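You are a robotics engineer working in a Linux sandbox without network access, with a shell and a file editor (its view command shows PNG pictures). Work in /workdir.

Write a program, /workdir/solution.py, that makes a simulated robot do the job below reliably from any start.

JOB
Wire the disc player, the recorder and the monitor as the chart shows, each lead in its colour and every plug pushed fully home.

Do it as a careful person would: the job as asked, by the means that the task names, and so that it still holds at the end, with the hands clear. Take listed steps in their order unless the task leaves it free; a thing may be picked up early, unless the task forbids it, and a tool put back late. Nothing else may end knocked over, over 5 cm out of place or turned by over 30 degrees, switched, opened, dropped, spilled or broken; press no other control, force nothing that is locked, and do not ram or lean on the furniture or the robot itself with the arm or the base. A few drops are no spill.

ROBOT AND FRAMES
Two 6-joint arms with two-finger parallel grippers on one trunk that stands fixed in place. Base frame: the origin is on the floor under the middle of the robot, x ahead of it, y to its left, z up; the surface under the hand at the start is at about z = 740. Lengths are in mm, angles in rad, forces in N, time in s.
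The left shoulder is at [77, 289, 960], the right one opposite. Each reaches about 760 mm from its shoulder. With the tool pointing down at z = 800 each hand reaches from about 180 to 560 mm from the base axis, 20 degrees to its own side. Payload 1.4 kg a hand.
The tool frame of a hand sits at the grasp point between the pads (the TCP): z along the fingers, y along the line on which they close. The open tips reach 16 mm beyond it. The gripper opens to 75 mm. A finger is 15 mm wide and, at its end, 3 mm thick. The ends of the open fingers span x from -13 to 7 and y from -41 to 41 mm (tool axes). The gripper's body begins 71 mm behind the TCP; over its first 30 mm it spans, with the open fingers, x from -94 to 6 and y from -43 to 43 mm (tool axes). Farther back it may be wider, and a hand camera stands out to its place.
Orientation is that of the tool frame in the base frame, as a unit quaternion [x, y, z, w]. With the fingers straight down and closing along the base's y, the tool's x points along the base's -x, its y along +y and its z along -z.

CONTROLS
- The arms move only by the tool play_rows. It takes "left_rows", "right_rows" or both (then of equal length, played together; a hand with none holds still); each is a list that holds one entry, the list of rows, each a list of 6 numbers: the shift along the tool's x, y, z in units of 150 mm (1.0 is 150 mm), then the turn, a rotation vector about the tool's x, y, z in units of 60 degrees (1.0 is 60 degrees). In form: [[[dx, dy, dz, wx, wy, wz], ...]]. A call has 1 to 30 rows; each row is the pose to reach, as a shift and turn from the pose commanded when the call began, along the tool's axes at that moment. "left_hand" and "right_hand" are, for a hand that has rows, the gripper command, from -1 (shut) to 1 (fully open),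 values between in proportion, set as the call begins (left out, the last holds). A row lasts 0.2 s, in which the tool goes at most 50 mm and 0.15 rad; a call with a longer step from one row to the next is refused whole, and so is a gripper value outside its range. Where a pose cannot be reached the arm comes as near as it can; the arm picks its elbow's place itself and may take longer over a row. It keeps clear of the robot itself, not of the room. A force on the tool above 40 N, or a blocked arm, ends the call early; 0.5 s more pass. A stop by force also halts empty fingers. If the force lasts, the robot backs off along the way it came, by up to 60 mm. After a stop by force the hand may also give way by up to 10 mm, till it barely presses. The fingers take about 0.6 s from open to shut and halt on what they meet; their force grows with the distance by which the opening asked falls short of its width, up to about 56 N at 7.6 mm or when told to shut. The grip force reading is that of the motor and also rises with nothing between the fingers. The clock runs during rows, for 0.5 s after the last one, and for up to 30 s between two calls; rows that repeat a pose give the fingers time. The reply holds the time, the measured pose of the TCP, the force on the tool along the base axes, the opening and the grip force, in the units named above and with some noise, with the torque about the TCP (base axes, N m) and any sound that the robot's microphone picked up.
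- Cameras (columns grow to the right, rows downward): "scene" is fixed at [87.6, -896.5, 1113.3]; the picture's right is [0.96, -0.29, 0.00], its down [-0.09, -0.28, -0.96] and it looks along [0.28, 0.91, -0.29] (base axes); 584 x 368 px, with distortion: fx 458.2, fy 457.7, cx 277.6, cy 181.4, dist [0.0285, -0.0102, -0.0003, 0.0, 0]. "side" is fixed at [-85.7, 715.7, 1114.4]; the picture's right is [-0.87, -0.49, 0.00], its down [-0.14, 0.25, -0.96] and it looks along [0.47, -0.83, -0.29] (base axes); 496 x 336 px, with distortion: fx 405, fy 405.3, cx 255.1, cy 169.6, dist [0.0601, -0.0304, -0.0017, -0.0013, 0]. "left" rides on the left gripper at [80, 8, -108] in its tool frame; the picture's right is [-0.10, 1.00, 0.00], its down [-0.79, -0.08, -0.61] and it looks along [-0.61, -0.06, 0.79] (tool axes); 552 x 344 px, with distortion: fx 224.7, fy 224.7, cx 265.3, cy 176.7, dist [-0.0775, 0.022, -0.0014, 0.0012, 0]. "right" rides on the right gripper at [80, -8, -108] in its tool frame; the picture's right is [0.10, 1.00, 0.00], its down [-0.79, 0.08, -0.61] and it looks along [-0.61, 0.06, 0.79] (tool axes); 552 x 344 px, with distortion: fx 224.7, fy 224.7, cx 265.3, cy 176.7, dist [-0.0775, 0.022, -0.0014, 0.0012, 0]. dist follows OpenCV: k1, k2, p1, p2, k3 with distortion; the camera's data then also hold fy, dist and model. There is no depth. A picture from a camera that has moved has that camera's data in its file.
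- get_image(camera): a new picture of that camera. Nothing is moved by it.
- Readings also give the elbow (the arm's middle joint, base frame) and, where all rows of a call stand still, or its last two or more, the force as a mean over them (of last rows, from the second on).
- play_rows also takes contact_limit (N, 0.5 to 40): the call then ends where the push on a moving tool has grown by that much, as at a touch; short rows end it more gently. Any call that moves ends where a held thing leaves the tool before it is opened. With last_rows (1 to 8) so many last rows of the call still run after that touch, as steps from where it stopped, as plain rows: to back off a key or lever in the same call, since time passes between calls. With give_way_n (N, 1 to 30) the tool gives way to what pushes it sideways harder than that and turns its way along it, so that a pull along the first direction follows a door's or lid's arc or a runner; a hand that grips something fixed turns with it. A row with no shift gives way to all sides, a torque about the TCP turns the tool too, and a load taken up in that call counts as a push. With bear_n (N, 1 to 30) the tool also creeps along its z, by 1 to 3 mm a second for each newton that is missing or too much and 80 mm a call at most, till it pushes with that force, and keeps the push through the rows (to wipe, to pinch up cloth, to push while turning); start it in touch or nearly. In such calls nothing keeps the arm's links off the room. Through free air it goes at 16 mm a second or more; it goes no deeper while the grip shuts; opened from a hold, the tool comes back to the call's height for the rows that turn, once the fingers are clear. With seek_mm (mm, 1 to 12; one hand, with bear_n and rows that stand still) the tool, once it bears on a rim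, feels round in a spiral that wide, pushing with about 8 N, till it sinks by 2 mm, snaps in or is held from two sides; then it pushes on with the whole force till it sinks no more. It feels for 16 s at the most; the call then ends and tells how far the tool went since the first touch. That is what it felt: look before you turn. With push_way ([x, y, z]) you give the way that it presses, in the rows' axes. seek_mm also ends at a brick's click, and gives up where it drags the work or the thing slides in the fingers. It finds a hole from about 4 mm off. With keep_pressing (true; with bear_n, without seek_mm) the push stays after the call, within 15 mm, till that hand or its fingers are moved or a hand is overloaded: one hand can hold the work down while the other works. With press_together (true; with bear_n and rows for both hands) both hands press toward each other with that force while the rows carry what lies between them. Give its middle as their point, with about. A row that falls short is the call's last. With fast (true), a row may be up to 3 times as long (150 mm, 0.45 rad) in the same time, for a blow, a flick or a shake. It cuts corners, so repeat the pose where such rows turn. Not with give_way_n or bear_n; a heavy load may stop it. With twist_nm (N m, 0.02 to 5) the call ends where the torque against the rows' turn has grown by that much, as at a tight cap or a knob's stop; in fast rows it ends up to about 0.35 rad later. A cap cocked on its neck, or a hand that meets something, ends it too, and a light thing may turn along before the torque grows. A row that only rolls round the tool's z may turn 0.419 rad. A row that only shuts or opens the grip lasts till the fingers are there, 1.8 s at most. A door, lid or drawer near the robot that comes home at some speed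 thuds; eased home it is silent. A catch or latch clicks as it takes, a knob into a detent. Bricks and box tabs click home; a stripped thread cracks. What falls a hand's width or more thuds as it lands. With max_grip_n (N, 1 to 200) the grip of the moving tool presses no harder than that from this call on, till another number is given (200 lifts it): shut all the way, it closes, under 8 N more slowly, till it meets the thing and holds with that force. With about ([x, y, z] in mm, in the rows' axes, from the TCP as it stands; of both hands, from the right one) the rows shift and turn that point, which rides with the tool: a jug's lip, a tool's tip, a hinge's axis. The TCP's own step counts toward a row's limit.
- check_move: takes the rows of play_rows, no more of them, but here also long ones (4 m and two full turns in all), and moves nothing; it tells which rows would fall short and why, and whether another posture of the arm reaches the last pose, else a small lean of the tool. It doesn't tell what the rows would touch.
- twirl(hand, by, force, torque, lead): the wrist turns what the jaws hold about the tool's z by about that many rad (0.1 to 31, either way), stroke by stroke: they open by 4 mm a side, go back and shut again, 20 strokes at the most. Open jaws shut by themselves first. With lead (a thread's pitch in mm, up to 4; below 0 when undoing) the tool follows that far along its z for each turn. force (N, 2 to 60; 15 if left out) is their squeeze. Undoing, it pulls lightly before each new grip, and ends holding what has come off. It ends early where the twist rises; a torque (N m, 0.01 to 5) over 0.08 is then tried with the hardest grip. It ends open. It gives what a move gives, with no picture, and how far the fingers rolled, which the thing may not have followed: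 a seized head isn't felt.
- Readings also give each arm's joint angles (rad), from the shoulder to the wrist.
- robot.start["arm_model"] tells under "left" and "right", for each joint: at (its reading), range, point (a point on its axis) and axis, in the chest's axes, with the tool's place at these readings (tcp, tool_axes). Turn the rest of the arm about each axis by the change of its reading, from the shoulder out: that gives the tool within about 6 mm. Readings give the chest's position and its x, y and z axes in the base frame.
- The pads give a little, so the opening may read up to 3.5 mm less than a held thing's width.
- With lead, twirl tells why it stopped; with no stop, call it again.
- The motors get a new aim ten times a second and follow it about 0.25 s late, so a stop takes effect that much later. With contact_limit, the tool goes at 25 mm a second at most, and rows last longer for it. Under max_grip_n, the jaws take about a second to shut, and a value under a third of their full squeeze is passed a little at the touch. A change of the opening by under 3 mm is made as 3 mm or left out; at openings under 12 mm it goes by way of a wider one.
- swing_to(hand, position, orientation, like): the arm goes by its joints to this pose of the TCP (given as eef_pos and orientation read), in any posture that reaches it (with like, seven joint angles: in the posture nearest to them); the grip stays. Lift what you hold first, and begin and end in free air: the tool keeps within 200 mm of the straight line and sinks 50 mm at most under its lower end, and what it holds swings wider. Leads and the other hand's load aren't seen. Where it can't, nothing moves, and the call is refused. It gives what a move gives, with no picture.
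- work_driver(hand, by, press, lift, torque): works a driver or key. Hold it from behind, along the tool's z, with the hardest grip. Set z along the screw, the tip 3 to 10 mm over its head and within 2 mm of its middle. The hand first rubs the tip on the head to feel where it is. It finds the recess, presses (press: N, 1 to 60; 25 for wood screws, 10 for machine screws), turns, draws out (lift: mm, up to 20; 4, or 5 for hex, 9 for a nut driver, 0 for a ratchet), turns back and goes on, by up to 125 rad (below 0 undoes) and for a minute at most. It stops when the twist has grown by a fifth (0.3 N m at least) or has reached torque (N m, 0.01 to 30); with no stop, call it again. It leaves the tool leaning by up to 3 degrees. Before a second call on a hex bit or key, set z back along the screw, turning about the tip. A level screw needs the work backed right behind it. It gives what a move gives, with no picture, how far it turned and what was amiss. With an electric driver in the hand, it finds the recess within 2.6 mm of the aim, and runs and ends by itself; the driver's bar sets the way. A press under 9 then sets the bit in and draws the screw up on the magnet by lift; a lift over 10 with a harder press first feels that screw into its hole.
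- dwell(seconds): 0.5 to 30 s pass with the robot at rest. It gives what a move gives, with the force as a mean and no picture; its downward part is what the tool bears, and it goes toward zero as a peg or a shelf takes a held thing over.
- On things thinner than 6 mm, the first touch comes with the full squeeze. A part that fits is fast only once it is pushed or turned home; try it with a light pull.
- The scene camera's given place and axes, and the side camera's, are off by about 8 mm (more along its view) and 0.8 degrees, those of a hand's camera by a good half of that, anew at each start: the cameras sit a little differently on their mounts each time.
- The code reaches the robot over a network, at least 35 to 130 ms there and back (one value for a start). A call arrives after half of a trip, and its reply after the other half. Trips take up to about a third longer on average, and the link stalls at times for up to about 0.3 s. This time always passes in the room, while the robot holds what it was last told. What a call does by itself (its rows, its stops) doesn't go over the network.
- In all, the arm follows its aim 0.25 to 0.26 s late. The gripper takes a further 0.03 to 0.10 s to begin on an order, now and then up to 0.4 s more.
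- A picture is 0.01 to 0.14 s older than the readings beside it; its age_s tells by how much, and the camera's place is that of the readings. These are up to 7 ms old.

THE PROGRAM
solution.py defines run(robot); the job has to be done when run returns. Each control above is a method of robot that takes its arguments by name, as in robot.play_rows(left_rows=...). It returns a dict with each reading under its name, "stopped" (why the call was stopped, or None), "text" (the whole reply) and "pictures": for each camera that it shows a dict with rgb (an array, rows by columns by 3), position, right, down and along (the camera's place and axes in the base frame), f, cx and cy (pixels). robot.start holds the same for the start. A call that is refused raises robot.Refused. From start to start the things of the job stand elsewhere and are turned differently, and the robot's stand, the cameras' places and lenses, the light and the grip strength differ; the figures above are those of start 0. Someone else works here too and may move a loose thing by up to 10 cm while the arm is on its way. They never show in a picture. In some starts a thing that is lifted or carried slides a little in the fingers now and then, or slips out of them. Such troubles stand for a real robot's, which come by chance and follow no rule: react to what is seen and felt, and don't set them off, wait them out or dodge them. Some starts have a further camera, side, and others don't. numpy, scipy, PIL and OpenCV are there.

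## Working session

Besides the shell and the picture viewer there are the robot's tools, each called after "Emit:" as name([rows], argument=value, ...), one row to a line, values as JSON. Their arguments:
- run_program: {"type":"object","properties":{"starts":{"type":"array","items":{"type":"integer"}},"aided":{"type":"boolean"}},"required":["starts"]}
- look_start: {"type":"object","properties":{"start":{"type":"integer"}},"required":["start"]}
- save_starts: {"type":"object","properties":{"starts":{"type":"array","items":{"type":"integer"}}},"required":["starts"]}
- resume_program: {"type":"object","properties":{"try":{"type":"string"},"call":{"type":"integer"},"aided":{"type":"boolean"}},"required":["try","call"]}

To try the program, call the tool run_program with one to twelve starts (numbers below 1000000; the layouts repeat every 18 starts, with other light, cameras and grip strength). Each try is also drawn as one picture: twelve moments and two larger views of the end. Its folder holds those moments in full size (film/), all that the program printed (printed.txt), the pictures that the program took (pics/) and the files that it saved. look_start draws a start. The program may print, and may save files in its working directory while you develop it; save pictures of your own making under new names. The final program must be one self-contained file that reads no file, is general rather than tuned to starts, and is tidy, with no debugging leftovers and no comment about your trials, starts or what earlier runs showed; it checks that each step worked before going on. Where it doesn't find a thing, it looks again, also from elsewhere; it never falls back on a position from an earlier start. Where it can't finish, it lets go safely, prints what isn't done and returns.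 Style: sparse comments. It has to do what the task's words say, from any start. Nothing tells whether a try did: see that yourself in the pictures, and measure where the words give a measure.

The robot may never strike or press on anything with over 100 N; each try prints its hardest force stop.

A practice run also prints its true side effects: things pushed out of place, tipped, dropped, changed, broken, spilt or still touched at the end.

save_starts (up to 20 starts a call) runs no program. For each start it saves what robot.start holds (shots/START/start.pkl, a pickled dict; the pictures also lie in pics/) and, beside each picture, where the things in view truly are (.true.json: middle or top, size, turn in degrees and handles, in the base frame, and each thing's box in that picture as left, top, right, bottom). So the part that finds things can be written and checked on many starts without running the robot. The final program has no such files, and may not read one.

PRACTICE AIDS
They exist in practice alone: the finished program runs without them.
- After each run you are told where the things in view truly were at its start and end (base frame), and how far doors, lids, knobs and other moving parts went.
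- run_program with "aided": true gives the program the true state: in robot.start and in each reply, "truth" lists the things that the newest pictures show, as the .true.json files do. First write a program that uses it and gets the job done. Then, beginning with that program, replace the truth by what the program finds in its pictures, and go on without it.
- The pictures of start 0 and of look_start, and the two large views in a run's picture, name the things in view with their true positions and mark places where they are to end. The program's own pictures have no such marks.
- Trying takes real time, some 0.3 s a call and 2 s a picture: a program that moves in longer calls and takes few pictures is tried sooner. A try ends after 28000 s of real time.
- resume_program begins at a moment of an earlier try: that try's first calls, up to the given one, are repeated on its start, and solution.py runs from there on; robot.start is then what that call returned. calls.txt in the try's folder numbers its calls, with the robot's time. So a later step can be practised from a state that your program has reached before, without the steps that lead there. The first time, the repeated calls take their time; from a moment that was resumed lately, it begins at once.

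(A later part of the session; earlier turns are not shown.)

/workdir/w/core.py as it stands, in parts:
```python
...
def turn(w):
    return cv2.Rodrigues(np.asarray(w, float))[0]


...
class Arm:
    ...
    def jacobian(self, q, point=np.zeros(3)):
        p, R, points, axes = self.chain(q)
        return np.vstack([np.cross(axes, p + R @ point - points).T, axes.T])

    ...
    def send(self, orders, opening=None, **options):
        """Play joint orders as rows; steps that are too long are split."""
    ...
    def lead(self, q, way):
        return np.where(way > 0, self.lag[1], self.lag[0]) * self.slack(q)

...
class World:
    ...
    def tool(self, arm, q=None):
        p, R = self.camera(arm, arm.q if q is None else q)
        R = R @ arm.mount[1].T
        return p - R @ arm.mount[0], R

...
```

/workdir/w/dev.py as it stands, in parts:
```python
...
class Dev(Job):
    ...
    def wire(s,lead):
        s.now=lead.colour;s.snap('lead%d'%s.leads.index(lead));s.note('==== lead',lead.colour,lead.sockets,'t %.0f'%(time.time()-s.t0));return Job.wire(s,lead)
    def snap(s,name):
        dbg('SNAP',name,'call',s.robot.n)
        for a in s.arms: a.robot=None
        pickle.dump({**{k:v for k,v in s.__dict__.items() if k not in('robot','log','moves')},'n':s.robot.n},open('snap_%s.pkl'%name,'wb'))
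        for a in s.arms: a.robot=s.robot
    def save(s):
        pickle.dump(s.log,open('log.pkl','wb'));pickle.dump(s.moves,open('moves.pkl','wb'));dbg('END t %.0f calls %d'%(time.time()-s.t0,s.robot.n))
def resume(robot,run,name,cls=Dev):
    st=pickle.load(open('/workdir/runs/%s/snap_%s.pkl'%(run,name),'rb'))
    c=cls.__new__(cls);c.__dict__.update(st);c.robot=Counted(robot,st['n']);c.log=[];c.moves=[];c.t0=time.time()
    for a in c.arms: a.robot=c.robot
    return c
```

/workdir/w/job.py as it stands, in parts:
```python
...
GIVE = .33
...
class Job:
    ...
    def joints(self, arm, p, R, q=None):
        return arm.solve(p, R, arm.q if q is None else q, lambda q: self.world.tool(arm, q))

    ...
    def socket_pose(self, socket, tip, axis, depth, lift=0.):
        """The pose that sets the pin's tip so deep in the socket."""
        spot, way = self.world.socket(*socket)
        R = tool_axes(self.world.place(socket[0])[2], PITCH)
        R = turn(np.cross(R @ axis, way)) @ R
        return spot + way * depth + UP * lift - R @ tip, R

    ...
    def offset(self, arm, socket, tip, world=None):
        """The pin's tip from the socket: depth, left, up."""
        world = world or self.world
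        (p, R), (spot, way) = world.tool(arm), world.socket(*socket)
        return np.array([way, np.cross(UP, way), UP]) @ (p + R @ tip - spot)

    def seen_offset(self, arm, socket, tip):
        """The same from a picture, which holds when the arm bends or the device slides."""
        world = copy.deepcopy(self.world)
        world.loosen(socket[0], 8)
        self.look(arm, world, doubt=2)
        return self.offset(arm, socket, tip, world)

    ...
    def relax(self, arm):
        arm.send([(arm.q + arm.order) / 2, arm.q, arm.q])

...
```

```bash
cd /workdir; cat w/plugs.py; cat w/dev.py; cat w/show.py; cat w/t7.py; cat solution.py
```

```text
from core import *

# ---------------------------------------------------------------- the plugs

RADIUS, HALF_BODY = 6.5, 13.
TIP = {'yellow': 31., 'white': 31., 'red': 31., 'black': 27.}
COLOURS = ('yellow', 'white', 'red', 'black')


class Plug:
    def __init__(self, colour, centre, yaw, worth):
        self.colour, self.centre, self.yaw, self.worth = colour, centre, (yaw + np.pi) % (2 * np.pi) - np.pi, worth


def strength(rgb, colour):
    """A channel in which a plug of this colour stands out."""
    r, g, b = np.moveaxis(rgb, -1, 0)
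    return {'yellow': (r + g) / 2 - b, 'red': r - (g + b) / 2, 'white': np.minimum(r, b), 'black': -b}[colour]


def rays(view):
    h, w = view.free.shape
    px = np.stack(np.meshgrid(np.arange(w), np.arange(h)), -1).reshape(-1, 1, 2).astype(np.float32)
    K = np.array([[view.f[0], 0, view.c[0]], [0, view.f[1], view.c[1]], [0, 0, 1]])
    xy = cv2.undistortPoints(px, K, view.dist).reshape(h, w, 2)
    return np.dstack([xy, np.ones((h, w))]) @ view.R.T


def colour_maps(view):
    """How much each pixel looks like each colour of lead, judged against the blue of the table."""
    log = np.log(cv2.GaussianBlur(view.rgb, (0, 0), .7) + 8)
    warm = log[..., 0] - log[..., 2]
    below = (rays(view)[..., 2] < -.3) & (view.free > 0)
    if below.sum() < 500:
        below = view.free > 0
    blue = below & (warm < np.percentile(warm[below], 15) + .12)
    weight = cv2.blur(blue.astype(np.float32), (91, 91))[..., None]
    table = (cv2.blur(log * blue[..., None], (91, 91)) + .02 * np.median(log[blue], 0)) / (weight + .02)
    r, g, b = np.moveaxis(log - table, -1, 0)

    def above(x, level, soft):
        return np.clip((x - level) / soft + .5, 0, 1)

    return {'yellow': above(g - b, .65, .4) * above(g, -.8, .3) * above(g - r, -.75, .2),
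            'red': above(r - g, .62, .4),
            'white': above(r - b, .3, .15) * above(b, -.45, .2) * above(r, .12, .25) * above(b - g, -.5, .2),
            'black': above(r - b, .1, .2) * above(-b, .68, .3) * above(-r, .2, .2),
            'table': above(b - r, -.3, .15) * above(b, -.9, .3) * above(-r, -.45, .2)}


def plug_outline(eye, centre, axis):
    """Points on the outline of a plug's body and sleeve, the outward direction at each, and its part (0 side, 1 front, 2 back)."""
    sight = unit(centre - eye)
    n = unit(np.cross(axis, sight))
    m = np.cross(n, axis)
    m *= -np.sign((m @ sight) * (axis @ sight) + 1e-9)
    spots = []
    for side in (n, -n):
        spots += [(axis * s + side * RADIUS, side, 0) for s in (-10, -6, -2, 2, 6, 10)]
        for angle in (.15, .45, .75):
            out = m * np.cos(angle) + side * np.sin(angle)
            spots.append((axis * HALF_BODY + out * RADIUS, out + axis * .5, 1))
        for angle in (.9, 1.1):
            out = -m * np.cos(angle) + side * np.sin(angle)
            spots.append((-axis * HALF_BODY + out * RADIUS, out - axis * .5, 2))
        spots += [(axis * s + side * (3 + (s + 25) * .11), side, 3) for s in (-24, -22)]
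    X, out, part = map(np.array, zip(*spots))
    return centre + X, out, part


def fit_plug(view, colour, pose_of, spread, reaches=(3., 2., 1.2), free=None):
    """Fit pose_of(x) -> (centre, axis) to the plug's outline. Gives x and the share of the outline that fits."""
    channel = cv2.GaussianBlur(strength(view.rgb, colour), (0, 0), .6)
    x = np.zeros(len(spread))
    for reach in reaches:
        centre, axis = pose_of(x)
        X, out, part = plug_outline(view.p, centre, axis)
        p = view.pixels(X)
        normal = unit(view.pixels(X + out) - p)
        scale = view.f[0] / ((centre - view.p) @ view.R[:, 2])
        s = np.arange(-1, 1.01, .04) * (max(reach * scale, 1.5) + 1)
        at = (p[:, None] + normal[:, None] * s[:, None]).astype(np.float32)
        line = cv2.remap(channel, at, None, cv2.INTER_LINEAR)
        k = max(int(round(1 / (s[1] - s[0]))), 1)
        drop = line[:, :-2 * k] - line[:, 2 * k:]
        best = drop.argmax(1)
        top = np.maximum(drop - .7 * drop.max(1, keepdims=True), 0) * (abs(np.arange(drop.shape[1]) - best[:, None]) <= 2 * k) + 1e-9
        edge = p + normal * (top @ s[k:-k] / top.sum(1))[:, None]
        seen = cv2.remap(view.free if free is None else free, at[:, 25:26], None, cv2.INTER_LINEAR)[:, 0] > .5
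        weight = np.clip(drop.max(1) / max(.6 * np.median(drop.max(1)), 8), 0, 1) * seen

        def misfit(x):
            r = ((view.pixels(plug_outline(view.p, *pose_of(x))[0]) - edge) * normal).sum(1) * weight
            c = max(.3 * reach * scale, .5)
            return np.r_[np.sign(r) * c * np.sqrt(np.log1p((r / c) ** 2)) / .4, x / spread]

        fit = least_squares(misfit, x + 1e-3, method='lm', x_scale=spread, max_nfev=60)
        x = fit.x
    r = abs(fit.fun[:len(weight)]) * .4
    good = (weight > .5) & (r < weight * max(.7 * scale, .6))
    view.last = (edge, good, weight, part, fit)
    return x, good.sum() / max(seen.sum(), .7 * len(seen))


def axis_of(yaw, rise=0.):
    return ahead(yaw) * np.cos(rise) + UP * np.sin(rise)


def lying_plugs(view, world, colours, near=None, reach=450., heading=None):
    """The plugs on the table, within reach of a point and roughly of one heading if these are given."""
    maps, z, found = colour_maps(view), world.table + RADIUS, []
    c = view.p if near is None else near
    X = np.stack(np.broadcast_arrays(*np.meshgrid(c[0] + np.arange(-reach, reach, 1.5),
                                                  c[1] + np.arange(-reach, reach, 1.5)), z), -1)
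    room = (world.clearance(X) > 6) & (np.linalg.norm(X - view.p, axis=-1) < 2.4 * (view.p[2] - z))
    inner = np.array([(s, t) for s in (-11, -5, 0, 5, 10) for t in (-4, 0, 4)] + [(-17, 0), (-21, 0), (-25, 0), (-29, 0)] * 2)
    outer = np.array([(s, t) for s in (-8, 0, 8) for t in (-10, 10)] + [(-30, -7), (-30, 7), (27, 0), (30, 0), (33, 0), (36, 0)])
    ring = np.array([ahead(a) * r for a in np.arange(0, 6.2, .3) for r in (22, 32)])
    shifts = np.array([(s, t) for s in (-9, -6, -3, 0, 3, 6, 9) for t in (-2, 0, 2)])
    yaws = np.radians(np.arange(-180, 180, 7.5)) if heading is None else heading + np.radians(np.arange(-35, 36, 5))
    A = np.array([[ahead(y), ahead(y + np.pi / 2)] for y in yaws])
    for colour in colours:
        seen = maps[colour].astype(np.float32) * view.free
        mass = cv2.GaussianBlur(view.sample(X, seen)[0] * room, (0, 0), 3.5)
        peaks = np.argwhere((mass == cv2.dilate(mass, np.ones((5, 5)))) & (mass > .45))
        tries = []
        for j, i in sorted(peaks, key=lambda k: -mass[tuple(k)])[:40]:
            table, free = view.sample(X[j, i] + ring[None], maps['table'].astype(np.float32))
            if (table * free).sum() < .4 * free.sum():
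                continue
            centres = X[j, i] + shifts @ A
            inside, outside = (view.sample((centres[:, :, None] + (k @ A)[:, None]).reshape(-1, len(k), 3), seen)[0].mean(1)
                               for k in (inner, outer))
            k = (inside - outside).argmax()
            tries.append(((inside - outside)[k], centres.reshape(-1, 3)[k], yaws[k // len(shifts)]))
        kept = []
        for score, centre, yaw in sorted(tries, key=lambda t: -t[0]):
            if score < .55 or any(np.linalg.norm(centre - k.centre) < 12 for k in kept):
                continue
            x, quality = fit_plug(view, colour, lambda x: (centre + [x[0], x[1], 0], axis_of(yaw + x[2])),
                                  np.array([5, 5, .2]))
            if quality > .5:
                centre, yaw = centre + [x[0], x[1], 0], yaw + x[2]
            if all(np.linalg.norm(centre - k.centre) > 11 for k in kept):
                steep = (view.p[2] - z) / np.linalg.norm(centre - view.p)
                kept.append(Plug(colour, centre, yaw, quality * score ** 3 * steep))
        found += kept
    return found
import sys,time,pickle,traceback,builtins
sys.path.insert(0,'/workdir/w')
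import job
from job import *
np.set_printoptions(precision=1,suppress=True,linewidth=200)
rad=np.radians
Plug.__repr__=lambda p:'<%s %.0f %.0f %.0f° w%.2f>'%(p.colour,p.centre[0],p.centre[1],np.degrees(p.yaw),p.worth)
_dbg=[]
def dbg(*a):
    if not _dbg: _dbg.append(open('dbg.txt','w'))
    _dbg[0].write(' '.join(str(x) for x in a)+'\n');_dbg[0].flush()
class Counted:
    def __init__(s,r,n=0): s.r=r;s.n=n;s.start=r.start;s.Refused=r.Refused;s.truth=None;s.moves=[]
    def __getattr__(s,k):
        f=getattr(s.r,k)
        def g(**kw):
            s.n+=1;r=f(**kw)
            if k=='get_image': s.last=r
            extra=[l for l in r.get('text','').split('\n') if not l.startswith(('left','right','time','chest','stops so far')) and k!='get_image']
            if extra or r.get('stopped'): dbg('   TEXT',s.n,r.get('stopped'),extra)
            return r
        return g
class Dev(Job):
    def __init__(s,robot):
        s.log=[];s.moves=[];s.t0=time.time();Job.__init__(s,Counted(robot))
    def note(s,*w): dbg('[%d #%d]'%(s.robot.n,len(s.log)-1),*w)
    def look(s,a,world=None,**kw):
        w=world or s.world;b=w.camera(a,a.q);v=Job.look(s,a,world,**kw);r=s.robot.last;f=sys._getframe(1).f_code.co_name
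        pic=dict(r['pictures'][a.side]);pic['rgb']=cv2.imencode('.png',pic['rgb'])[1]
        jump=v.p+140*v.R[:,2]-b[0]-140*b[1][:,2]
        s.log.append(dict(side=a.side,tag=f,pic=pic,q=a.q,order=a.order,play=a.play,width=a.width,pose=(v.p,v.R),mount=a.mount,x=w.x.copy(),truth=r.get('truth'),tool=w.tool(a),n=s.robot.n,marks=len(v.marks),jump=jump,force=a.reply[a.side+'_wrist_force'],lead=getattr(s,'now',None)))
        if np.linalg.norm(jump)>8 or len(v.marks)<3: s.note('   look',f,a.side,len(v.marks),'jump',jump)
        return v
    def move(s,a,poses,*x,**kw):
        q0=a.q;ok=Job.move(s,a,poses,*x,**kw);p,R=s.world.tool(a)
        s.moves.append(dict(side=a.side,q0=q0,q=a.q,order=a.order,target=s.joints(a,*poses[-1]),lag=a.lag.copy(),err=p-poses[-1][0],kw=kw,tag=sys._getframe(1).f_code.co_name,slack=a.slack(a.q)))
        if np.linalg.norm(p-poses[-1][0])>7: s.note('   move',a.side,poses[-1][0],'err',p-poses[-1][0])
        return ok
    def wire(s,lead):
        s.now=lead.colour;s.snap('lead%d'%s.leads.index(lead));s.note('==== lead',lead.colour,lead.sockets,'t %.0f'%(time.time()-s.t0));return Job.wire(s,lead)
    def snap(s,name):
        dbg('SNAP',name,'call',s.robot.n)
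        for a in s.arms: a.robot=None
        pickle.dump({**{k:v for k,v in s.__dict__.items() if k not in('robot','log','moves')},'n':s.robot.n},open('snap_%s.pkl'%name,'wb'))
        for a in s.arms: a.robot=s.robot
    def save(s):
        pickle.dump(s.log,open('log.pkl','wb'));pickle.dump(s.moves,open('moves.pkl','wb'));dbg('END t %.0f calls %d'%(time.time()-s.t0,s.robot.n))
def resume(robot,run,name,cls=Dev):
    st=pickle.load(open('/workdir/runs/%s/snap_%s.pkl'%(run,name),'rb'))
    c=cls.__new__(cls);c.__dict__.update(st);c.robot=Counted(robot,st['n']);c.log=[];c.moves=[];c.t0=time.time()
    for a in c.arms: a.robot=c.robot
    return c
import sys;sys.path.insert(0,'/workdir/w')
from dev import *
from mont import mont
import glob
def load(run):
    L=pickle.load(open(glob.glob('/workdir/runs/%s*/log.pkl'%run)[0],'rb'))
    for l in L:
        if l['pic']['rgb'].ndim<3: l['pic']['rgb']=cv2.imdecode(l['pic']['rgb'],1)
    return L
def view_of(l):
    v=View(l['pic']);v.p,v.R=l['pose'];v.free=finger_mask(v,l['mount'],l['width']);return v
def world_of(l):
    w=World();w.x=l['x'].copy();w.known=[True]*3;return w
NEAR=(156,90,416,290)
def show(run,sel,cols=3,crop=None,scale=1,out='/workdir/w/a.png',gain=1.2):
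    L=load(run);ims=[]
    for i,l in enumerate(L):
        if not (sel(i,l) if callable(sel) else i in sel): continue
        im=l['pic']['rgb'][::-1,::-1,::-1]
        if crop: im=im[crop[1]:crop[3],crop[0]:crop[2]]
        im=cv2.resize(np.clip(im*gain,0,255).astype(np.uint8),None,fx=scale,fy=scale,interpolation=cv2.INTER_CUBIC)
        cv2.putText(im,'%d %s %s'%(i,l['side'][0],l['tag']),(4,16),0,.55,(0,255,0),1);ims.append(im)
    mont(ims,cols,out)
from show import *
import re,sys
def pushes(run):
    L=load(run);txt=open(glob.glob('/workdir/runs/%s*/dbg.txt'%run)[0]).read().split('\n');cur=[];out=[]
    for t in txt:
        m=re.match(r'\[(\d+) #(\d+)\] push ([\d.]+) (\S+) \[(.*)\]',t)
        if m: cur.append((int(m[2]),float(m[3]),float(m[4]),*map(float,m[5].split(','))))
        m=re.match(r"\[(\d+) #(\d+)\] RESULT \((\d), '(.*)'\) (\w+)",t)
        if m: out.append((int(m[3]),m[4],m[5],int(m[2]),np.array(cur)));cur=[]
    return L,out
if __name__=='__main__':
  for run in sys.argv[1:]:
    L,P=pushes(run)
    for d,lab,heard,i,c in P:
        i0=int(c[0,0]);l=L[i0];p,R=l['tool'];s=p+R@GRIP
        def tr(l):
            T=[t for t in l['truth'] if t['name']==L[i0]['lead']+' plug']
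            t=min(T,key=lambda t:np.linalg.norm(t['centre']-s))
            return (t['centre'],t['yaw']+90,t['tilt'],t['foot_top_z']) if np.linalg.norm(t['centre']-s)<80 else None
        f=-(c[:,3]-c[0,3])
        print(run,d,lab,heard,'F %.1f'%c[-1,1],'read',f[-4:],'side',c[-2,4:]-c[0,4:],'| yaw %.1f'%np.degrees(l['x'][3*d+2]),*[(t[1],t[2],t[3]) if t else None for t in (tr(L[i0]),tr(L[i0+1]),tr(L[i+1]))])
import sys
sys.path.insert(0,'/workdir/w')
from dev import *
def run(robot):
    c=Dev(robot)
    try: c.work()
    finally: c.save()
```

View /workdir/start0/pics/000_side.png

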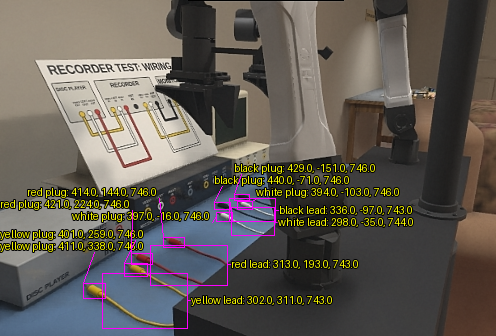

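```bash
cd /workdir; ls runs; ls runs/013_start2 runs/013_start2/film | head -50; cat runs/013_start2/dbg.txt | head -120
```

```text
002_start0
003_start0
004_start0
005_start0
006_start0
007_start0
008_start0
009_start1
009_start10
009_start11
009_start12
009_start2
009_start3
009_start4
009_start5
009_start6
009_start7
009_start8
009_start9
010_start0
010_start13
010_start14
010_start15
010_start16
010_start17
011_start0
012_start0
013_start1
013_start2
013_start3
013_start4
runs/013_start2:
calls.txt
dbg.txt
film
film.png
log.pkl
moves.pkl
pics
printed.txt
snap_lead0.pkl
snap_lead1.pkl
snap_lead2.pkl
snap_lead3.pkl
snap_lead4.pkl
snap_lead5.pkl
solution.py

runs/013_start2/film:
00_0s.png
01_30s.png
02_74s.png
03_99s.png
04_140s.png
05_176s.png
06_250s.png
07_311s.png
08_438s.png
09_546s.png
10_709s.png
11_771s.png
[3 #0]    look survey left 0 jump [-2.5 11.  -5.4]
[5 #1]    look survey left 0 jump [-3.2 -0.9 -0.1]
[9 #3]    look survey right 0 jump [-4.5  5.5  0. ]
[26 #11] found [<black 377 25 -26° w2.58>, <red 452 153 -2° w2.57>, <white 334 -123 6° w2.34>, <white 328 -44 6° w2.27>, <yellow 455 -172 16° w2.06>, <white 468 34 -7° w1.73>, <yellow 436 429 22° w1.66>, <red 455 234 -1° w1.63>, <black 409 97 -22° w1.52>, <white 481 114 -7° w1.46>, <yellow 465 354 21° w1.38>, <yellow 479 -247 16° w1.24>, <black 235 -380 97° w0.25>, <black 232 -266 101° w0.17>, <black 228 -53 -98° w0.11>, <black 228 96 -52° w0.10>, <black 215 191 -120° w0.09>, <black 218 75 -112° w0.09>, <white 463 162 -8° w0.08>, <black 354 36 142° w0.06>]
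SNAP lead0 call 26
[26 #11] ==== lead red ((0, 'RIGHT OUT'), (1, 'RIGHT IN')) t 70
[28 #12] refind [<red 458 233 -4° w0.60>, <red 453 154 -2° w0.13>] [0 1]
[28 #12] next <red 458 233 -4° w1.63> (0, 'RIGHT OUT') left True
[30 #13] seen [<red 457 235 -2° w0.68>]
[32 #14] seen [<red 456 234 -2° w0.55>]
[35 #15] held [-0.3  0.  12.1] 11.4
[39 #17] offset [-25.5   0.   -0.4]
[41 #18] offset [-8.7 -0.5  0.2]
[43 #18] push 0.0 1.5 [-6.5, -0.3, 0.8]
[44 #18] push 2.0 2.9 [-8.6, 0.8, 0.8]
[45 #18] push 4.0 4.3 [-11.4, -0.5, 1.3]
[46 #18] push 6.0 5.6 [-10.4, 0.8, 0.1]
[47 #19]     seen [ 5.6 -0.1  0. ] slid 0.0
[48 #19] push 7.5 6.6 [-12.1, -0.1, 0.1]
[49 #19] push 9.0 7.2 [-13.4, -0.2, 0.4]
[50 #19] push 10.5 8.0 [-17.0, 0.1, 1.4]
[51 #19] push 12.0 7.5 [-18.5, -0.2, 1.0]
[52 #19] push 13.5 7.5 [-18.7, 0.0, 1.0]
[53 #19] push 15.0 8.0 [-21.0, 0.9, 0.9]
[54 #19] push 16.5 13.5 [-20.4, -0.2, -0.2]
[55 #20]     seen [10.  -0.2  0.1] slid 3.6
[58 #21] RESULT (0, 'RIGHT OUT') silent force 16.5 stall 5.6 end [31.1 -9.1  1.7] slid 3.6
[63 #23] refind [<red 455 153 -26° w0.59>] [0]
[63 #23] next <red 455 153 -26° w2.57> (1, 'RIGHT IN') left True
[65 #24] seen [<red 455 153 -25° w0.69>]
[67 #25] seen [<red 458 152 -26° w0.54>]
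[70 #26] held [-2.3  0.  13.1] 11.4
[74 #28] offset [-28.   -5.   -1.2]
[76 #29] offset [-10.1  -1.3  -2. ]
[78 #29] push 0.0 -1.9 [-6.7, 2.3, 0.5]
[79 #29] push 2.0 1.2 [-7.6, 1.9, 0.5]
[80 #29] push 4.0 5.9 [-9.5, 3.0, 0.0]
[81 #29] push 6.0 8.5 [-13.4, 3.4, 1.3]
[82 #30]     seen [ 8.  -0.   0.1] slid 0.5
[83 #30] push 7.5 9.0 [-16.1, 3.8, 1.6]
[84 #30] push 9.0 9.3 [-15.7, 2.0, 2.1]
[85 #30] push 10.5 11.4 [-16.8, 2.0, 0.1]
[86 #31]     seen [11.3 -0.   0.2] slid 0.0
   TEXT 87 None ['heard: snap']
[89 #32] RESULT (1, 'RIGHT IN') silent force 10.5 stall 8.0 end [13.7 -0.   0.2] slid 0.0
SNAP lead1 call 92
[92 #33] ==== lead white ((1, 'AUDIO OUT'), (2, 'AUDIO IN')) t 185
[95 #34] refind [<white 334 -123 6° w0.70>, <white 328 -43 4° w0.65>, <white 467 35 -7° w0.58>, <white 529 300 17° w0.17>, <white 479 115 -7° w0.11>, <white 493 283 -155° w0.07>] [1 0 4 2]
[95 #34] next <white 328 -43 4° w2.27> (1, 'AUDIO OUT') right True
[97 #35] seen [<white 327 -45 6° w0.66>]
[99 #36] seen [<white 327 -45 6° w0.53>]
[102 #37] held [-0.5  0.  12.2] 11.4
[106 #39] offset [-26.8  -0.2   1.9]
[108 #40] offset [-9.   0.4  0.8]
[110 #40] push 0.0 -1.2 [-8.2, -3.4, 1.0]
[111 #40] push 2.0 0.3 [-10.8, -3.7, 1.3]
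[112 #40] push 4.0 0.8 [-12.1, -2.5, 0.8]
[113 #40] push 6.0 1.3 [-12.1, -2.4, 0.7]
[114 #41]     seen [ 1.4 -0.2  0.4] slid -0.1
[116 #42] RESULT (1, 'AUDIO OUT') silent force 6.0 stall 1.4 end [ 1.4 -0.2  0.4] slid -0.1
[121 #44] refind [<white 376 -169 -46° w0.75>, <white 468 37 -6° w0.58>, <white 495 121 16° w0.09>, <white 469 271 -141° w0.08>, <white 494 287 -145° w0.07>] [0 2 1]
[121 #44] next <white 376 -169 -46° w2.34> (2, 'AUDIO IN') right True
[123 #45] seen [<white 378 -169 -45° w0.66>, <white 366 -162 -54° w0.13>]
[125 #46] seen [<white 379 -171 -45° w0.29>, <white 362 -152 -53° w0.18>]
[128 #47] held [-0.2  0.  12. ] 11.4
[132 #49] offset [-23.3  -0.1   2. ]
[134 #50] offset [-9.5 -0.1  0.6]
[136 #50] push 0.0 -1.9 [-6.7, -0.2, 0.4]
[137 #50] push 2.0 2.6 [-8.8, -0.2, 1.1]
[138 #50] push 4.0 5.4 [-10.8, 0.5, 0.1]
[139 #50] push 6.0 9.0 [-11.6, 1.4, -1.0]
[140 #51]     seen [ 8.7  0.5 -0.3] slid 0.3
[141 #51] push 7.5 10.1 [-15.5, 0.7, 1.2]
[142 #51] push 9.0 10.4 [-16.4, -2.3, 0.4]
[143 #51] push 10.5 11.0 [-18.3, -0.9, -0.5]
[144 #51] push 12.0 13.0 [-20.0, -0.1, 0.5]
[145 #52]     seen [12.4  0.5 -0.3] slid 0.5
   TEXT 146 None ['heard: snap']
[148 #53] RESULT (2, 'AUDIO IN') silent force 12.0 stall 8.7 end [15.   0.4 -0.4] slid 0.5
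SNAP lead2 call 151
[151 #54] ==== lead white ((0, 'LEFT OUT'), (1, 'LEFT IN')) t 300
[153 #55] refind [<white 545 -98 -178° w0.22>, <white 439 -263 135° w0.08>] [1 0]
[153 #55] next <white 545 -98 -178° w1.73> (0, 'LEFT OUT') left True
[156 #55]    move left [549.8 -97.4 803.7] err [-67.1  61.7 -45. ]
[157 #56]    look take left 0 jump [1.5 0.7 0.3]
[157 #56] seen []
[159 #56]    move left [507.5 -25.7 816.5] err [-2.2  3.1 15.9]
   TEXT 160 stopped in row 19 (left hand): the force on the tool passed its limit at 40 N (the readings are from after the stop); the commanded pose is now the measured one ['stopped in row 19 (left hand): the force on the tool passed its limit at 40 N (the readings are from after the stop); the commanded pose is now the measured one']
[160 #56]    move left [290. 400. 930.] err [ 202.9 -379.4 -171.3]
[162 #57] refind [<white 463 42 4° w0.53>, <white 479 115 -2° w0.30>, <white 546 -60 -171° w0.22>, <white 486 141 -2° w0.16>, <white 448 138 -172° w0.15>, <white 403 149 157° w0.12>, <white 447 -254 142° w0.09>, <white 227 133 83° w0.03>] [6 2]
[162 #57] next <white 546 -60 -171° w1.73> (0, 'LEFT OUT') left True
[164 #57]    move left [550.5 -59.1 803.8] err [-50.9  23.7  -7.4]
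[165 #58]    look take left 0 jump [1.4 0.3 0.3]
[165 #58] seen []
[167 #58]    move left [515.8 -43.7 874.9] err [-17.3 -11.7 -22.8]
[169 #58]    move left [290. 400. 930.] err [  6.   -3.5 -13.3]
[171 #59] refind [<white 475 113 -5° w0.39>, <white 521 141 -4° w0.36>, <white 459 43 4° w0.30>, <white 435 135 -172° w0.13>, <white 447 -255 142° w0.09>, <white 421 -179 81° w0.09>, <white 466 271 -141° w0.07>] [4 2]
[171 #59] next <white 459 43 4° w1.73> (0, 'LEFT OUT') left True
[173 #59]    move left [454.8  42.7 803.8] err [ -0.4 -18.1  28.3]
[174 #60] seen [<white 459 43 3° w0.69>]
[175 #60]    move left [454.5  42.4 772.7] err [  4.9 -21.9  23. ]
[176 #61] seen [<white 460 43 2° w0.57>]
[177 #61]    move left [454.9  43.  756.2] err [ -1.6 -18.5  14.1]
[181 #62]    move left [420.7 -19.7 865.5] err [-6.9 -9.1 22.2]
[182 #62]    move left [290. 400. 930.] err [  4.   -4.3 -14.2]
[184 #63] refind [<white 477 113 -6° w0.48>, <white 460 43 4° w0.47>, <white 521 134 -6° w0.43>, <white 436 135 -180° w0.36>, <white 523 298 17° w0.13>, <white 455 -260 -42° w0.12>, <white 420 -192 -86° w0.09>] [5 1]
[184 #63] next <white 460 43 4° w1.73> (0, 'LEFT OUT') left True
[186 #63]    move left [455.7  42.9 804. ] err [  1.2 -18.7  28.5]
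[187 #64] seen [<white 459 41 2° w0.71>]
[188 #64]    move left [454.7  40.7 773.1] err [  3.  -22.3  23.9]
[189 #65] seen [<white 459 41 1° w0.60>]
[190 #65]    move left [454.7  41.2 756.7] err [ -0.8 -19.7  15.2]
[194 #66]    move left [424.4 -15.9 851.9] err [ -6.3 -10.   20.3]
[195 #66]    move left [290. 400. 930.] err [  4.3  -3.  -14.2]
[197 #67] refind [<white 478 114 -5° w0.47>, <white 461 43 4° w0.44>, <white 520 135 -7° w0.36>, <white 459 134 -172° w0.30>, <white 455 -261 -42° w0.13>, <white 495 285 -145° w0.09>, <white 415 -179 90° w0.09>, <white 467 269 -143° w0.07>] [4 1]
[197 #67] next <white 461 43 4° w1.73> (0, 'LEFT OUT') left True
[199 #67]    move left [456.5  43.  804.3] err [  1.7 -19.4  29.8]
[200 #68] seen [<white 460 41 2° w0.74>]
[201 #68]    move left [455.3  41.3 773.3] err [ -1.8 -20.   17. ]
[202 #69] seen [<white 460 42 1° w0.57>]
```

View /workdir/runs/013_start1/film.png

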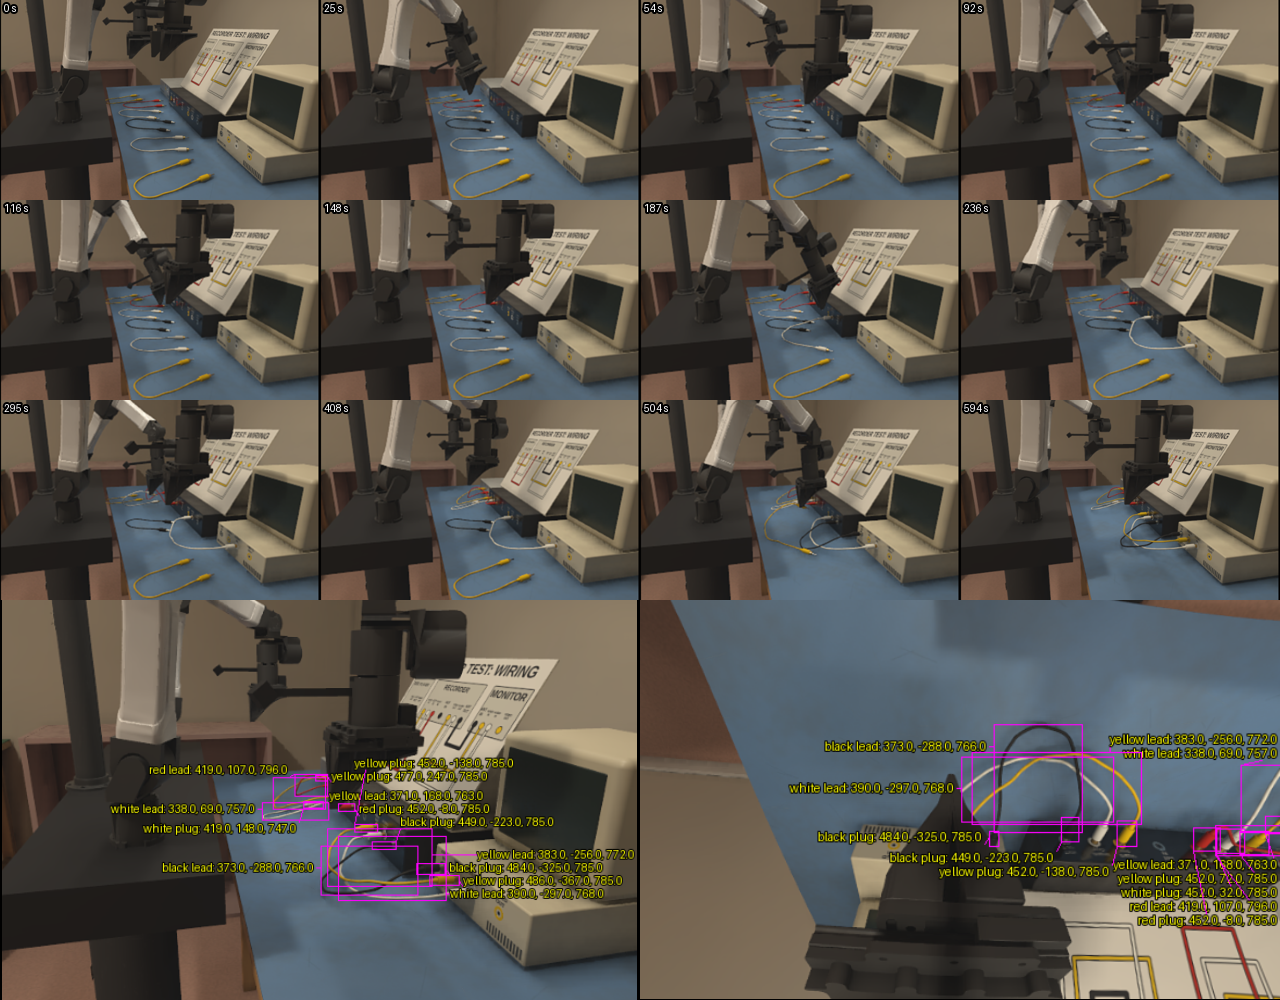

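```bash
cd /workdir/w; python t7.py 012_start0 013_start1 013_start2 013_start3 013_start4 2>&1 | cut -c1-230; cat ../runs/013_start1/printed.txt | tail -5; python - <<'E'
import json,glob
for f in sorted(glob.glob('/workdir/start0/pics/*.json'))[:10]: print(f)
E
ls /workdir/shots | head -30
```

```text
013_start1 0 RIGHT OUT heard F 10.5 read [ 5.9  8.7 11.4 10.2] side [1.8 0.2] | yaw -1.7 (-2.0, 90, [778.0, 791.0]) (-2.0, 91, [778.0, 792.0]) (-2.0, 90, [778.0, 792.0])
013_start1 1 RIGHT IN heard F 10.5 read [ 9.5  9.4 12.1 12.1] side [2.3 1.4] | yaw -0.0 (0.0, 90, [777.0, 793.0]) (-1.0, 90, [777.0, 793.0]) (0.0, 90, [777.0, 793.0])
013_start1 1 AUDIO OUT silent F 9.0 read [3.7 7.5 9.6 9. ] side [ 0.1 -0.2] | yaw 0.0 None None None
013_start1 2 AUDIO IN heard F 13.5 read [10.4 13.   9.8 12.2] side [ 0.  -0.3] | yaw -0.1 None None None
013_start1 0 LEFT OUT silent F 6.0 read [-0.   1.3  4.1  7.2] side [-0.1 -1.8] | yaw -1.4 (-8.0, 88, [776.0, 793.0]) (-8.0, 88, [774.0, 790.0]) (1.0, 90, [740.0, 753.0])
013_start1 1 LEFT IN heard F 16.5 read [11.7 14.2 16.9 16.8] side [ 2.5 -0.1] | yaw 0.2 (-1.0, 90, [776.0, 791.0]) (-1.0, 90, [777.0, 792.0]) (0.0, 90, [777.0, 792.0])
013_start1 0 VIDEO OUT heard F 15.0 read [12.1 13.8 15.1 14.1] side [0.4 0.4] | yaw -1.6 (-2.0, 90, [779.0, 793.0]) (-2.0, 90, [778.0, 792.0]) (-2.0, 90, [778.0, 792.0])
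013_start1 1 VIDEO IN heard F 15.0 read [10.3 12.8 12.6 12.4] side [-1.5  0.3] | yaw 0.1 (0.0, 90, [777.0, 793.0]) (0.0, 90, [777.0, 793.0]) (0.0, 90, [777.0, 793.0])
013_start1 2 ANT IN heard F 15.0 read [10.6 13.8 15.  12.6] side [0.8 0.3] | yaw 0.2 (0.0, 90, [778.0, 792.0]) (-1.0, 89, [778.0, 792.0]) (-1.0, 90, [778.0, 792.0])
013_start1 1 ANT OUT heard F 15.0 read [12.  15.  15.9 15.4] side [-1.   1.9] | yaw 0.1 (0.0, 90, [776.0, 792.0]) (0.0, 89, [777.0, 793.0]) (0.0, 90, [777.0, 793.0])
013_start1 1 VIDEO OUT heard F 18.0 read [13.2 15.8 16.4 17.2] side [0.1 1.3] | yaw 0.1 (0.0, 90, [779.0, 792.0]) (0.0, 90, [779.0, 792.0]) (0.0, 90, [778.0, 792.0])
013_start1 2 VIDEO IN heard F 15.0 read [11.5 12.  13.6 14.9] side [ 0.7 -0.5] | yaw 0.1 (-1.0, 89, [776.0, 792.0]) (-1.0, 89, [778.0, 793.0]) (-1.0, 89, [777.0, 793.0])
013_start2 0 RIGHT OUT silent F 16.5 read [12.  12.2 14.5 13.9] side [1.2 0.1] | yaw 0.7 (0.0, 90, [778.0, 792.0]) (0.0, 90, [778.0, 792.0]) (3.0, 91, [778.0, 792.0])
013_start2 1 RIGHT IN silent F 10.5 read [ 6.7  9.4  9.  10.1] side [-0.3  1.6] | yaw 0.5 (0.0, 90, [775.0, 791.0]) (0.0, 91, [776.0, 793.0]) (0.0, 91, [776.0, 793.0])
013_start2 1 AUDIO OUT silent F 6.0 read [-0.   2.6  3.9  3.9] side [ 0.9 -0.2] | yaw 0.7 None None None
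013_start2 2 AUDIO IN silent F 12.0 read [ 8.8  9.7 11.6 13.3] side [-0.7 -0.9] | yaw 0.3 None None None
013_start2 2 ANT IN heard F 18.0 read [12.6 15.6 14.  18.5] side [-0.5  1.5] | yaw 0.5 (0.0, 88, [774.0, 791.0]) (1.0, 88, [775.0, 793.0]) (0.0, 89, [777.0, 794.0])
013_start2 1 ANT OUT silent F 18.0 read [12.7 14.3 16.6 13. ] side [-0.1  0. ] | yaw -0.5 (-1.0, 86, [778.0, 797.0]) (0.0, 85, [777.0, 797.0]) (1.0, 89, [777.0, 793.0])
013_start2 2 VIDEO IN heard F 15.0 read [12.4 12.2 10.9 13.7] side [-2.4  1.2] | yaw 0.5 (0.0, 89, [774.0, 789.0]) (0.0, 90, [778.0, 792.0]) (0.0, 90, [778.0, 792.0])
013_start2 1 VIDEO OUT silent F 25.5 read [ 8.5 -8.3 -6.4 -6.1] side [ 5.1 -1.3] | yaw -0.8 (-2.0, 90, [784.0, 798.0]) (-1.0, 89, [787.0, 802.0]) (18.0, 78, [735.0, 760.0])
013_start3 1 RIGHT IN heard F 12.0 read [ 8.4 11.  13.4 13.2] side [2.2 1. ] | yaw -3.0 (0.0, 88, [776.0, 791.0]) (0.0, 88, [778.0, 793.0]) (0.0, 90, [778.0, 792.0])
013_start3 0 RIGHT OUT heard F 10.5 read [ 8.5 10.7 13.1 11.8] side [2.4 1.5] | yaw -4.0 (-1.0, 90, [776.0, 792.0]) (-1.0, 90, [777.0, 793.0]) (-1.0, 90, [777.0, 793.0])
013_start3 1 AUDIO OUT heard F 19.5 read [14.7 15.  17.4 16.4] side [0.  0.8] | yaw -3.0 None None None
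013_start3 2 AUDIO IN silent F 7.5 read [1.5 2.7 5.9 8. ] side [ 0.1 -1.4] | yaw -3.3 None None None
013_start3 0 LEFT OUT silent F 6.0 read [-0.  -0.5  7.9 11.1] side [1.4 0. ] | yaw -3.8 (-8.0, 90, [781.0, 797.0]) (-9.0, 93, [784.0, 803.0]) (2.0, 90, [740.0, 753.0])
013_start3 1 LEFT IN silent F 6.0 read [-0.   3.2  3.4  5.5] side [1.  1.1] | yaw -3.0 (0.0, 88, [771.0, 788.0]) (-1.0, 87, [767.0, 784.0]) (3.0, 90, [740.0, 753.0])
013_start3 1 VIDEO IN silent F 6.0 read [-0. -0.  5. 11.] side [ 2.3 -0.5] | yaw -3.0 (1.0, 89, [773.0, 789.0]) (2.0, 89, [776.0, 791.0]) (-3.0, 88, [755.0, 772.0])
013_start3 0 VIDEO OUT silent F 6.0 read [-0.   1.4  3.   6. ] side [ 0.9 -0.5] | yaw -3.8 (-1.0, 84, [761.0, 780.0]) (-1.0, 87, [768.0, 785.0]) (13.0, 90, [740.0, 753.0])
013_start3 2 ANT IN silent F 15.0 read [12.4 13.3 12.5 13.3] side [0.7 1.2] | yaw -3.2 (0.0, 90, [777.0, 791.0]) (0.0, 89, [778.0, 792.0]) (0.0, 90, [778.0, 792.0])
013_start3 1 ANT OUT silent F 7.5 read [-0.4  0.8  1.8  3. ] side [-0.8 -0.3] | yaw -3.1 (0.0, 90, [779.0, 795.0]) (-3.0, 94, [785.0, 804.0]) None
013_start3 1 VIDEO OUT silent F 6.0 read [-0.   0.9  2.5  3.4] side [-0.3 -2.6] | yaw -2.7 (4.0, 81, [763.0, 785.0]) (2.0, 87, [765.0, 781.0]) (-6.0, 110, [770.0, 802.0])
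013_start3 2 VIDEO IN silent F 6.0 read [-0.   0.4  3.1  7.9] side [-0.2 -0.6] | yaw -3.4 (-1.0, 88, [776.0, 791.0]) (-1.0, 90, [780.0, 794.0]) (2.0, 110, [770.0, 803.0])
013_start4 0 RIGHT OUT silent F 16.5 read [14.1 15.4 15.7 12.2] side [-1.8 -0.6] | yaw 7.0 (8.0, 90, [777.0, 791.0]) (7.0, 90, [778.0, 792.0]) (11.0, 90, [778.0, 792.0])
013_start4 1 RIGHT IN heard F 12.0 read [ 8.8 10.7 11.4  9.8] side [1.3 0.8] | yaw -1.6 (-1.0, 90, [776.0, 792.0]) (-1.0, 90, [777.0, 793.0]) (-1.0, 90, [777.0, 793.0])
013_start4 1 AUDIO OUT heard F 15.0 read [ 9.5 10.1  9.2 11.9] side [-3.7 -0.5] | yaw -1.7 None None None
013_start4 2 AUDIO IN heard F 13.5 read [11.6 13.7 12.1 15.8] side [ 1.7 -1.3] | yaw -4.0 None None None
013_start4 0 LEFT OUT silent F 15.0 read [14.1 14.4 14.4 12.5] side [-0.4  0.6] | yaw 7.0 (6.0, 89, [773.0, 788.0]) (6.0, 89, [777.0, 791.0]) None
013_start4 1 LEFT IN silent F 25.5 read [19.9 -3.6 -5.6 -5.4] side [-1.8 -0.7] | yaw -1.6 (-2.0, 85, [776.0, 796.0]) (-2.0, 84, [777.0, 798.0]) (0.0, 94, [774.0, 793.0])
013_start4 1 VIDEO IN heard F 12.0 read [ 9.4 11.2  9.8 10.7] side [ 0.2 -0.1] | yaw -1.9 (-2.0, 90, [778.0, 792.0]) (-2.0, 90, [778.0, 792.0]) (-2.0, 90, [778.0, 792.0])
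013_start4 0 VIDEO OUT silent F 16.5 read [13.7 14.7 13.8 13.1] side [-3.1  0.7] | yaw 7.0 (8.0, 90, [778.0, 794.0]) (6.0, 93, [783.0, 802.0]) None
013_start4 2 ANT IN heard F 16.5 read [12.1 10.7 15.2 16.5] side [-0.2 -0.6] | yaw -3.8 (-4.0, 91, [778.0, 794.0]) (-3.0, 90, [776.0, 792.0]) (-3.0, 91, [776.0, 793.0])
013_start4 1 ANT OUT heard F 18.0 read [12.5 13.  15.9 15.6] side [-0.1 -1.2] | yaw -2.0 (-2.0, 91, [778.0, 795.0]) (-1.0, 90, [776.0, 792.0]) (-1.0, 90, [777.0, 793.0])
013_start4 1 VIDEO OUT heard F 16.5 read [14.5 14.  13.2 12.9] side [ 2.3 -0.6] | yaw -1.9 (-2.0, 90, [780.0, 794.0]) (-1.0, 90, [779.0, 792.0]) (-1.0, 90, [778.0, 792.0])
013_start4 2 VIDEO IN heard F 18.0 read [13.9 14.2 14.4 17.8] side [ 0.9 -0.6] | yaw -4.0 (-4.0, 89, [774.0, 791.0]) (-3.0, 90, [777.0, 793.0]) (-3.0, 90, [777.0, 793.0])
/workdir/start0/pics/000_left.json
/workdir/start0/pics/000_right.json
/workdir/start0/pics/000_scene.json
/workdir/start0/pics/000_side.json
0
1
10
11
12
13
14
15
16
17
2
3
4
5
6
7
8
9
```

```bash
cd /workdir; cat > solution.py <<'E'
import sys
sys.path.insert(0,'/workdir/w')
from dev import *
class Stop(Exception): pass
class X(Dev):
    def press(s,arm,socket,tip,axis,force):
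        if force>7:
            s.ctx=(s.arms.index(arm),socket,tip,axis);s.snap('stall');raise Stop
        return Dev.press(s,arm,socket,tip,axis,force)
def run(robot):
    c=resume(robot,'013_start2','lead0',X)
    try: c.wire(c.leads[0])
    except Stop: pass
    finally: c.save()
E
head -50 runs/013_start2/calls.txt | cut -c1-150 | tail -28
```

```text
23 69.9 s play_rows
24 70.0 s get_image
25 74.3 s play_rows
26 74.6 s get_image
27 78.6 s play_rows
28 78.7 s get_image
29 82.2 s play_rows
30 82.3 s get_image
31 84.2 s play_rows
32 84.3 s get_image
33 86.0 s play_rows
34 87.4 s play_rows
35 87.5 s get_image
36 90.8 s play_rows
37 90.8 s get_image
38 93.5 s play_rows
39 93.6 s get_image
40 95.3 s play_rows
41 95.3 s get_image
42 96.6 s play_rows
43 97.6 s play_rows
44 98.6 s play_rows
45 99.5 s play_rows
46 100.5 s play_rows
47 100.6 s get_image
48 101.8 s play_rows
49 102.7 s play_rows
50 103.7 s play_rows
```

Emit:
resume_program(try="013_start2", call=26, aided=true)

```text
start 2: the program ran to its end; ended at 100 s after 21 calls; force stops 0; side effects: av red lead2 a is still touched; picture: runs/014_start2/film.png
truly, at the start (base frame, mm): yellow lead middle [369.0, 351.0, 743.0]; yellow plug middle [453.0, 426.0, 746.0], turned -69.0 degrees; yellow plug middle [482.0, 352.0, 746.0], turned -69.0 degrees; white lead middle [389.0, 83.0, 743.0]; white plug middle [495.0, 107.0, 746.0], turned -99.0 degrees; white plug middle [483.0, 28.0, 746.0], turned -99.0 degrees; red lead middle [365.0, 194.0, 743.0]; red plug middle [471.0, 228.0, 746.0], turned -93.0 degrees; red plug middle [467.0, 148.0, 746.0], turned -93.0 degrees; black lead middle [316.0, 94.0, 744.0]; black plug middle [423.0, 90.0, 747.0], turned -112.0 degrees;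 black plug middle [391.0, 17.0, 746.0], turned -114.0 degrees; yellow lead middle [379.0, -245.0, 743.0]; yellow plug middle [467.0, -175.0, 746.0], turned -73.0 degrees; yellow plug middle [491.0, -251.0, 746.0], turned -73.0 degrees; white lead middle [243.0, -94.0, 742.0]
truly, at the end (base frame, mm): yellow lead middle [369.0, 351.0, 743.0]; yellow plug middle [453.0, 426.0, 746.0], turned -69.0 degrees; yellow plug middle [482.0, 352.0, 746.0], turned -69.0 degrees; white lead middle [389.0, 83.0, 743.0]; white plug middle [495.0, 107.0, 746.0], turned -99.0 degrees; white plug middle [483.0, 28.0, 746.0], turned -99.0 degrees; red lead middle [401.0, 233.0, 755.0]; red plug middle [528.0, 260.0, 785.0], turned -90.0 degrees; red plug middle [469.0, 147.0, 747.0], turned -109.0 degrees; black lead middle [316.0, 94.0, 744.0]; black plug middle [423.0, 90.0, 747.0], turned -112.0 degrees; black plug middle [391.0, 17.0, 746.0], turned -114.0 degrees; yellow lead middle [379.0, -245.0, 743.0]; yellow plug middle [467.0, -175.0, 746.0], turned -73.0 degrees; yellow plug middle [491.0, -251.0, 746.0], turned -73.0 degrees; white lead middle [243.0, -94.0, 742.0]
```

```bash
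cd /workdir; grep SNAP runs/014_start2/dbg.txt; cat > w/ex.py <<'E'
from dev import *
class X(Dev):
    def begin(s):
        k,s.sock,s.tip,s.axis=s.ctx;s.arm=s.arms[k];s.col=s.now;return s
    def order_for(s,force,down=0,roll=0,side=0,extra=4,depth=None):
        arm,socket,tip,axis=s.arm,s.sock,s.tip,s.axis
        if depth is None: depth = s.offset(arm, socket, tip)[0] - GIVE * force
        def pose(d):
            p,R=s.socket_pose(socket,tip,axis,d);t=p+R@tip;R=turn(s.world.socket(*socket)[1]*roll)@R;return t-R@tip,R
        q = s.joints(arm, *pose(depth + extra))
        way = np.sign(s.joints(arm, *pose(depth + 14), q) - q)
        w=s.world.socket(*socket)[1]
        J=arm.jacobian(q, tip-axis*5)[:3]
        load = J.T @ (w * force-UP*down+np.cross(UP,w)*side) / 1000 / STIFFNESS
        return q + arm.lead(q, way) + load
    def report(s,tag,look=True):
        a=s.arm;t=''
        felt=s.offset(a,s.sock,s.tip);rep=a.reply
        if look:
            seen=s.seen_offset(a,s.sock,s.tip);p=s.world.tool(a)[0]
            T=[t for t in s.robot.last.get('truth',[]) if t['name']==s.col+' plug']
            t=min(T,key=lambda t:np.linalg.norm(t['centre']-p));t='seen %s truth %s yaw %s tilt %s z %s'%(seen,t['centre'],t['yaw']+90,t['tilt'],t['foot_top_z'])
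        print(tag,'felt',felt,'F',rep[a.side+'_wrist_force'],'SNAP' if 'snap' in rep['text'] else '',rep['stopped'] or '',t)
E
cat > solution.py <<'E'
import sys
sys.path.insert(0,'/workdir/w')
from ex import *
def run(robot):
    c=resume(robot,'014_start2','stall',X).begin();a=c.arm
    print(np.linalg.inv(a.jacobian(a.q,c.tip)[:3]@np.diag(1/STIFFNESS)@a.jacobian(a.q,c.tip)[:3].T/1000)*1000)
    for F in (8,10,12):
        a.send([c.order_for(F)]*2);c.report(F,F==12)
    for D in (4,8):
        a.send([c.order_for(12,D,depth=8)]*2);c.report((12,D))
    for F in (14,16,18,20,22):
        a.send([c.order_for(F,8,depth=8)]*2);c.report((F,8))
        if 'snap' in a.reply['text']: break
    c.relax(a);c.report('relaxed');c.save()
E
```

```text
SNAP lead0 call 26
SNAP stall call 47
```

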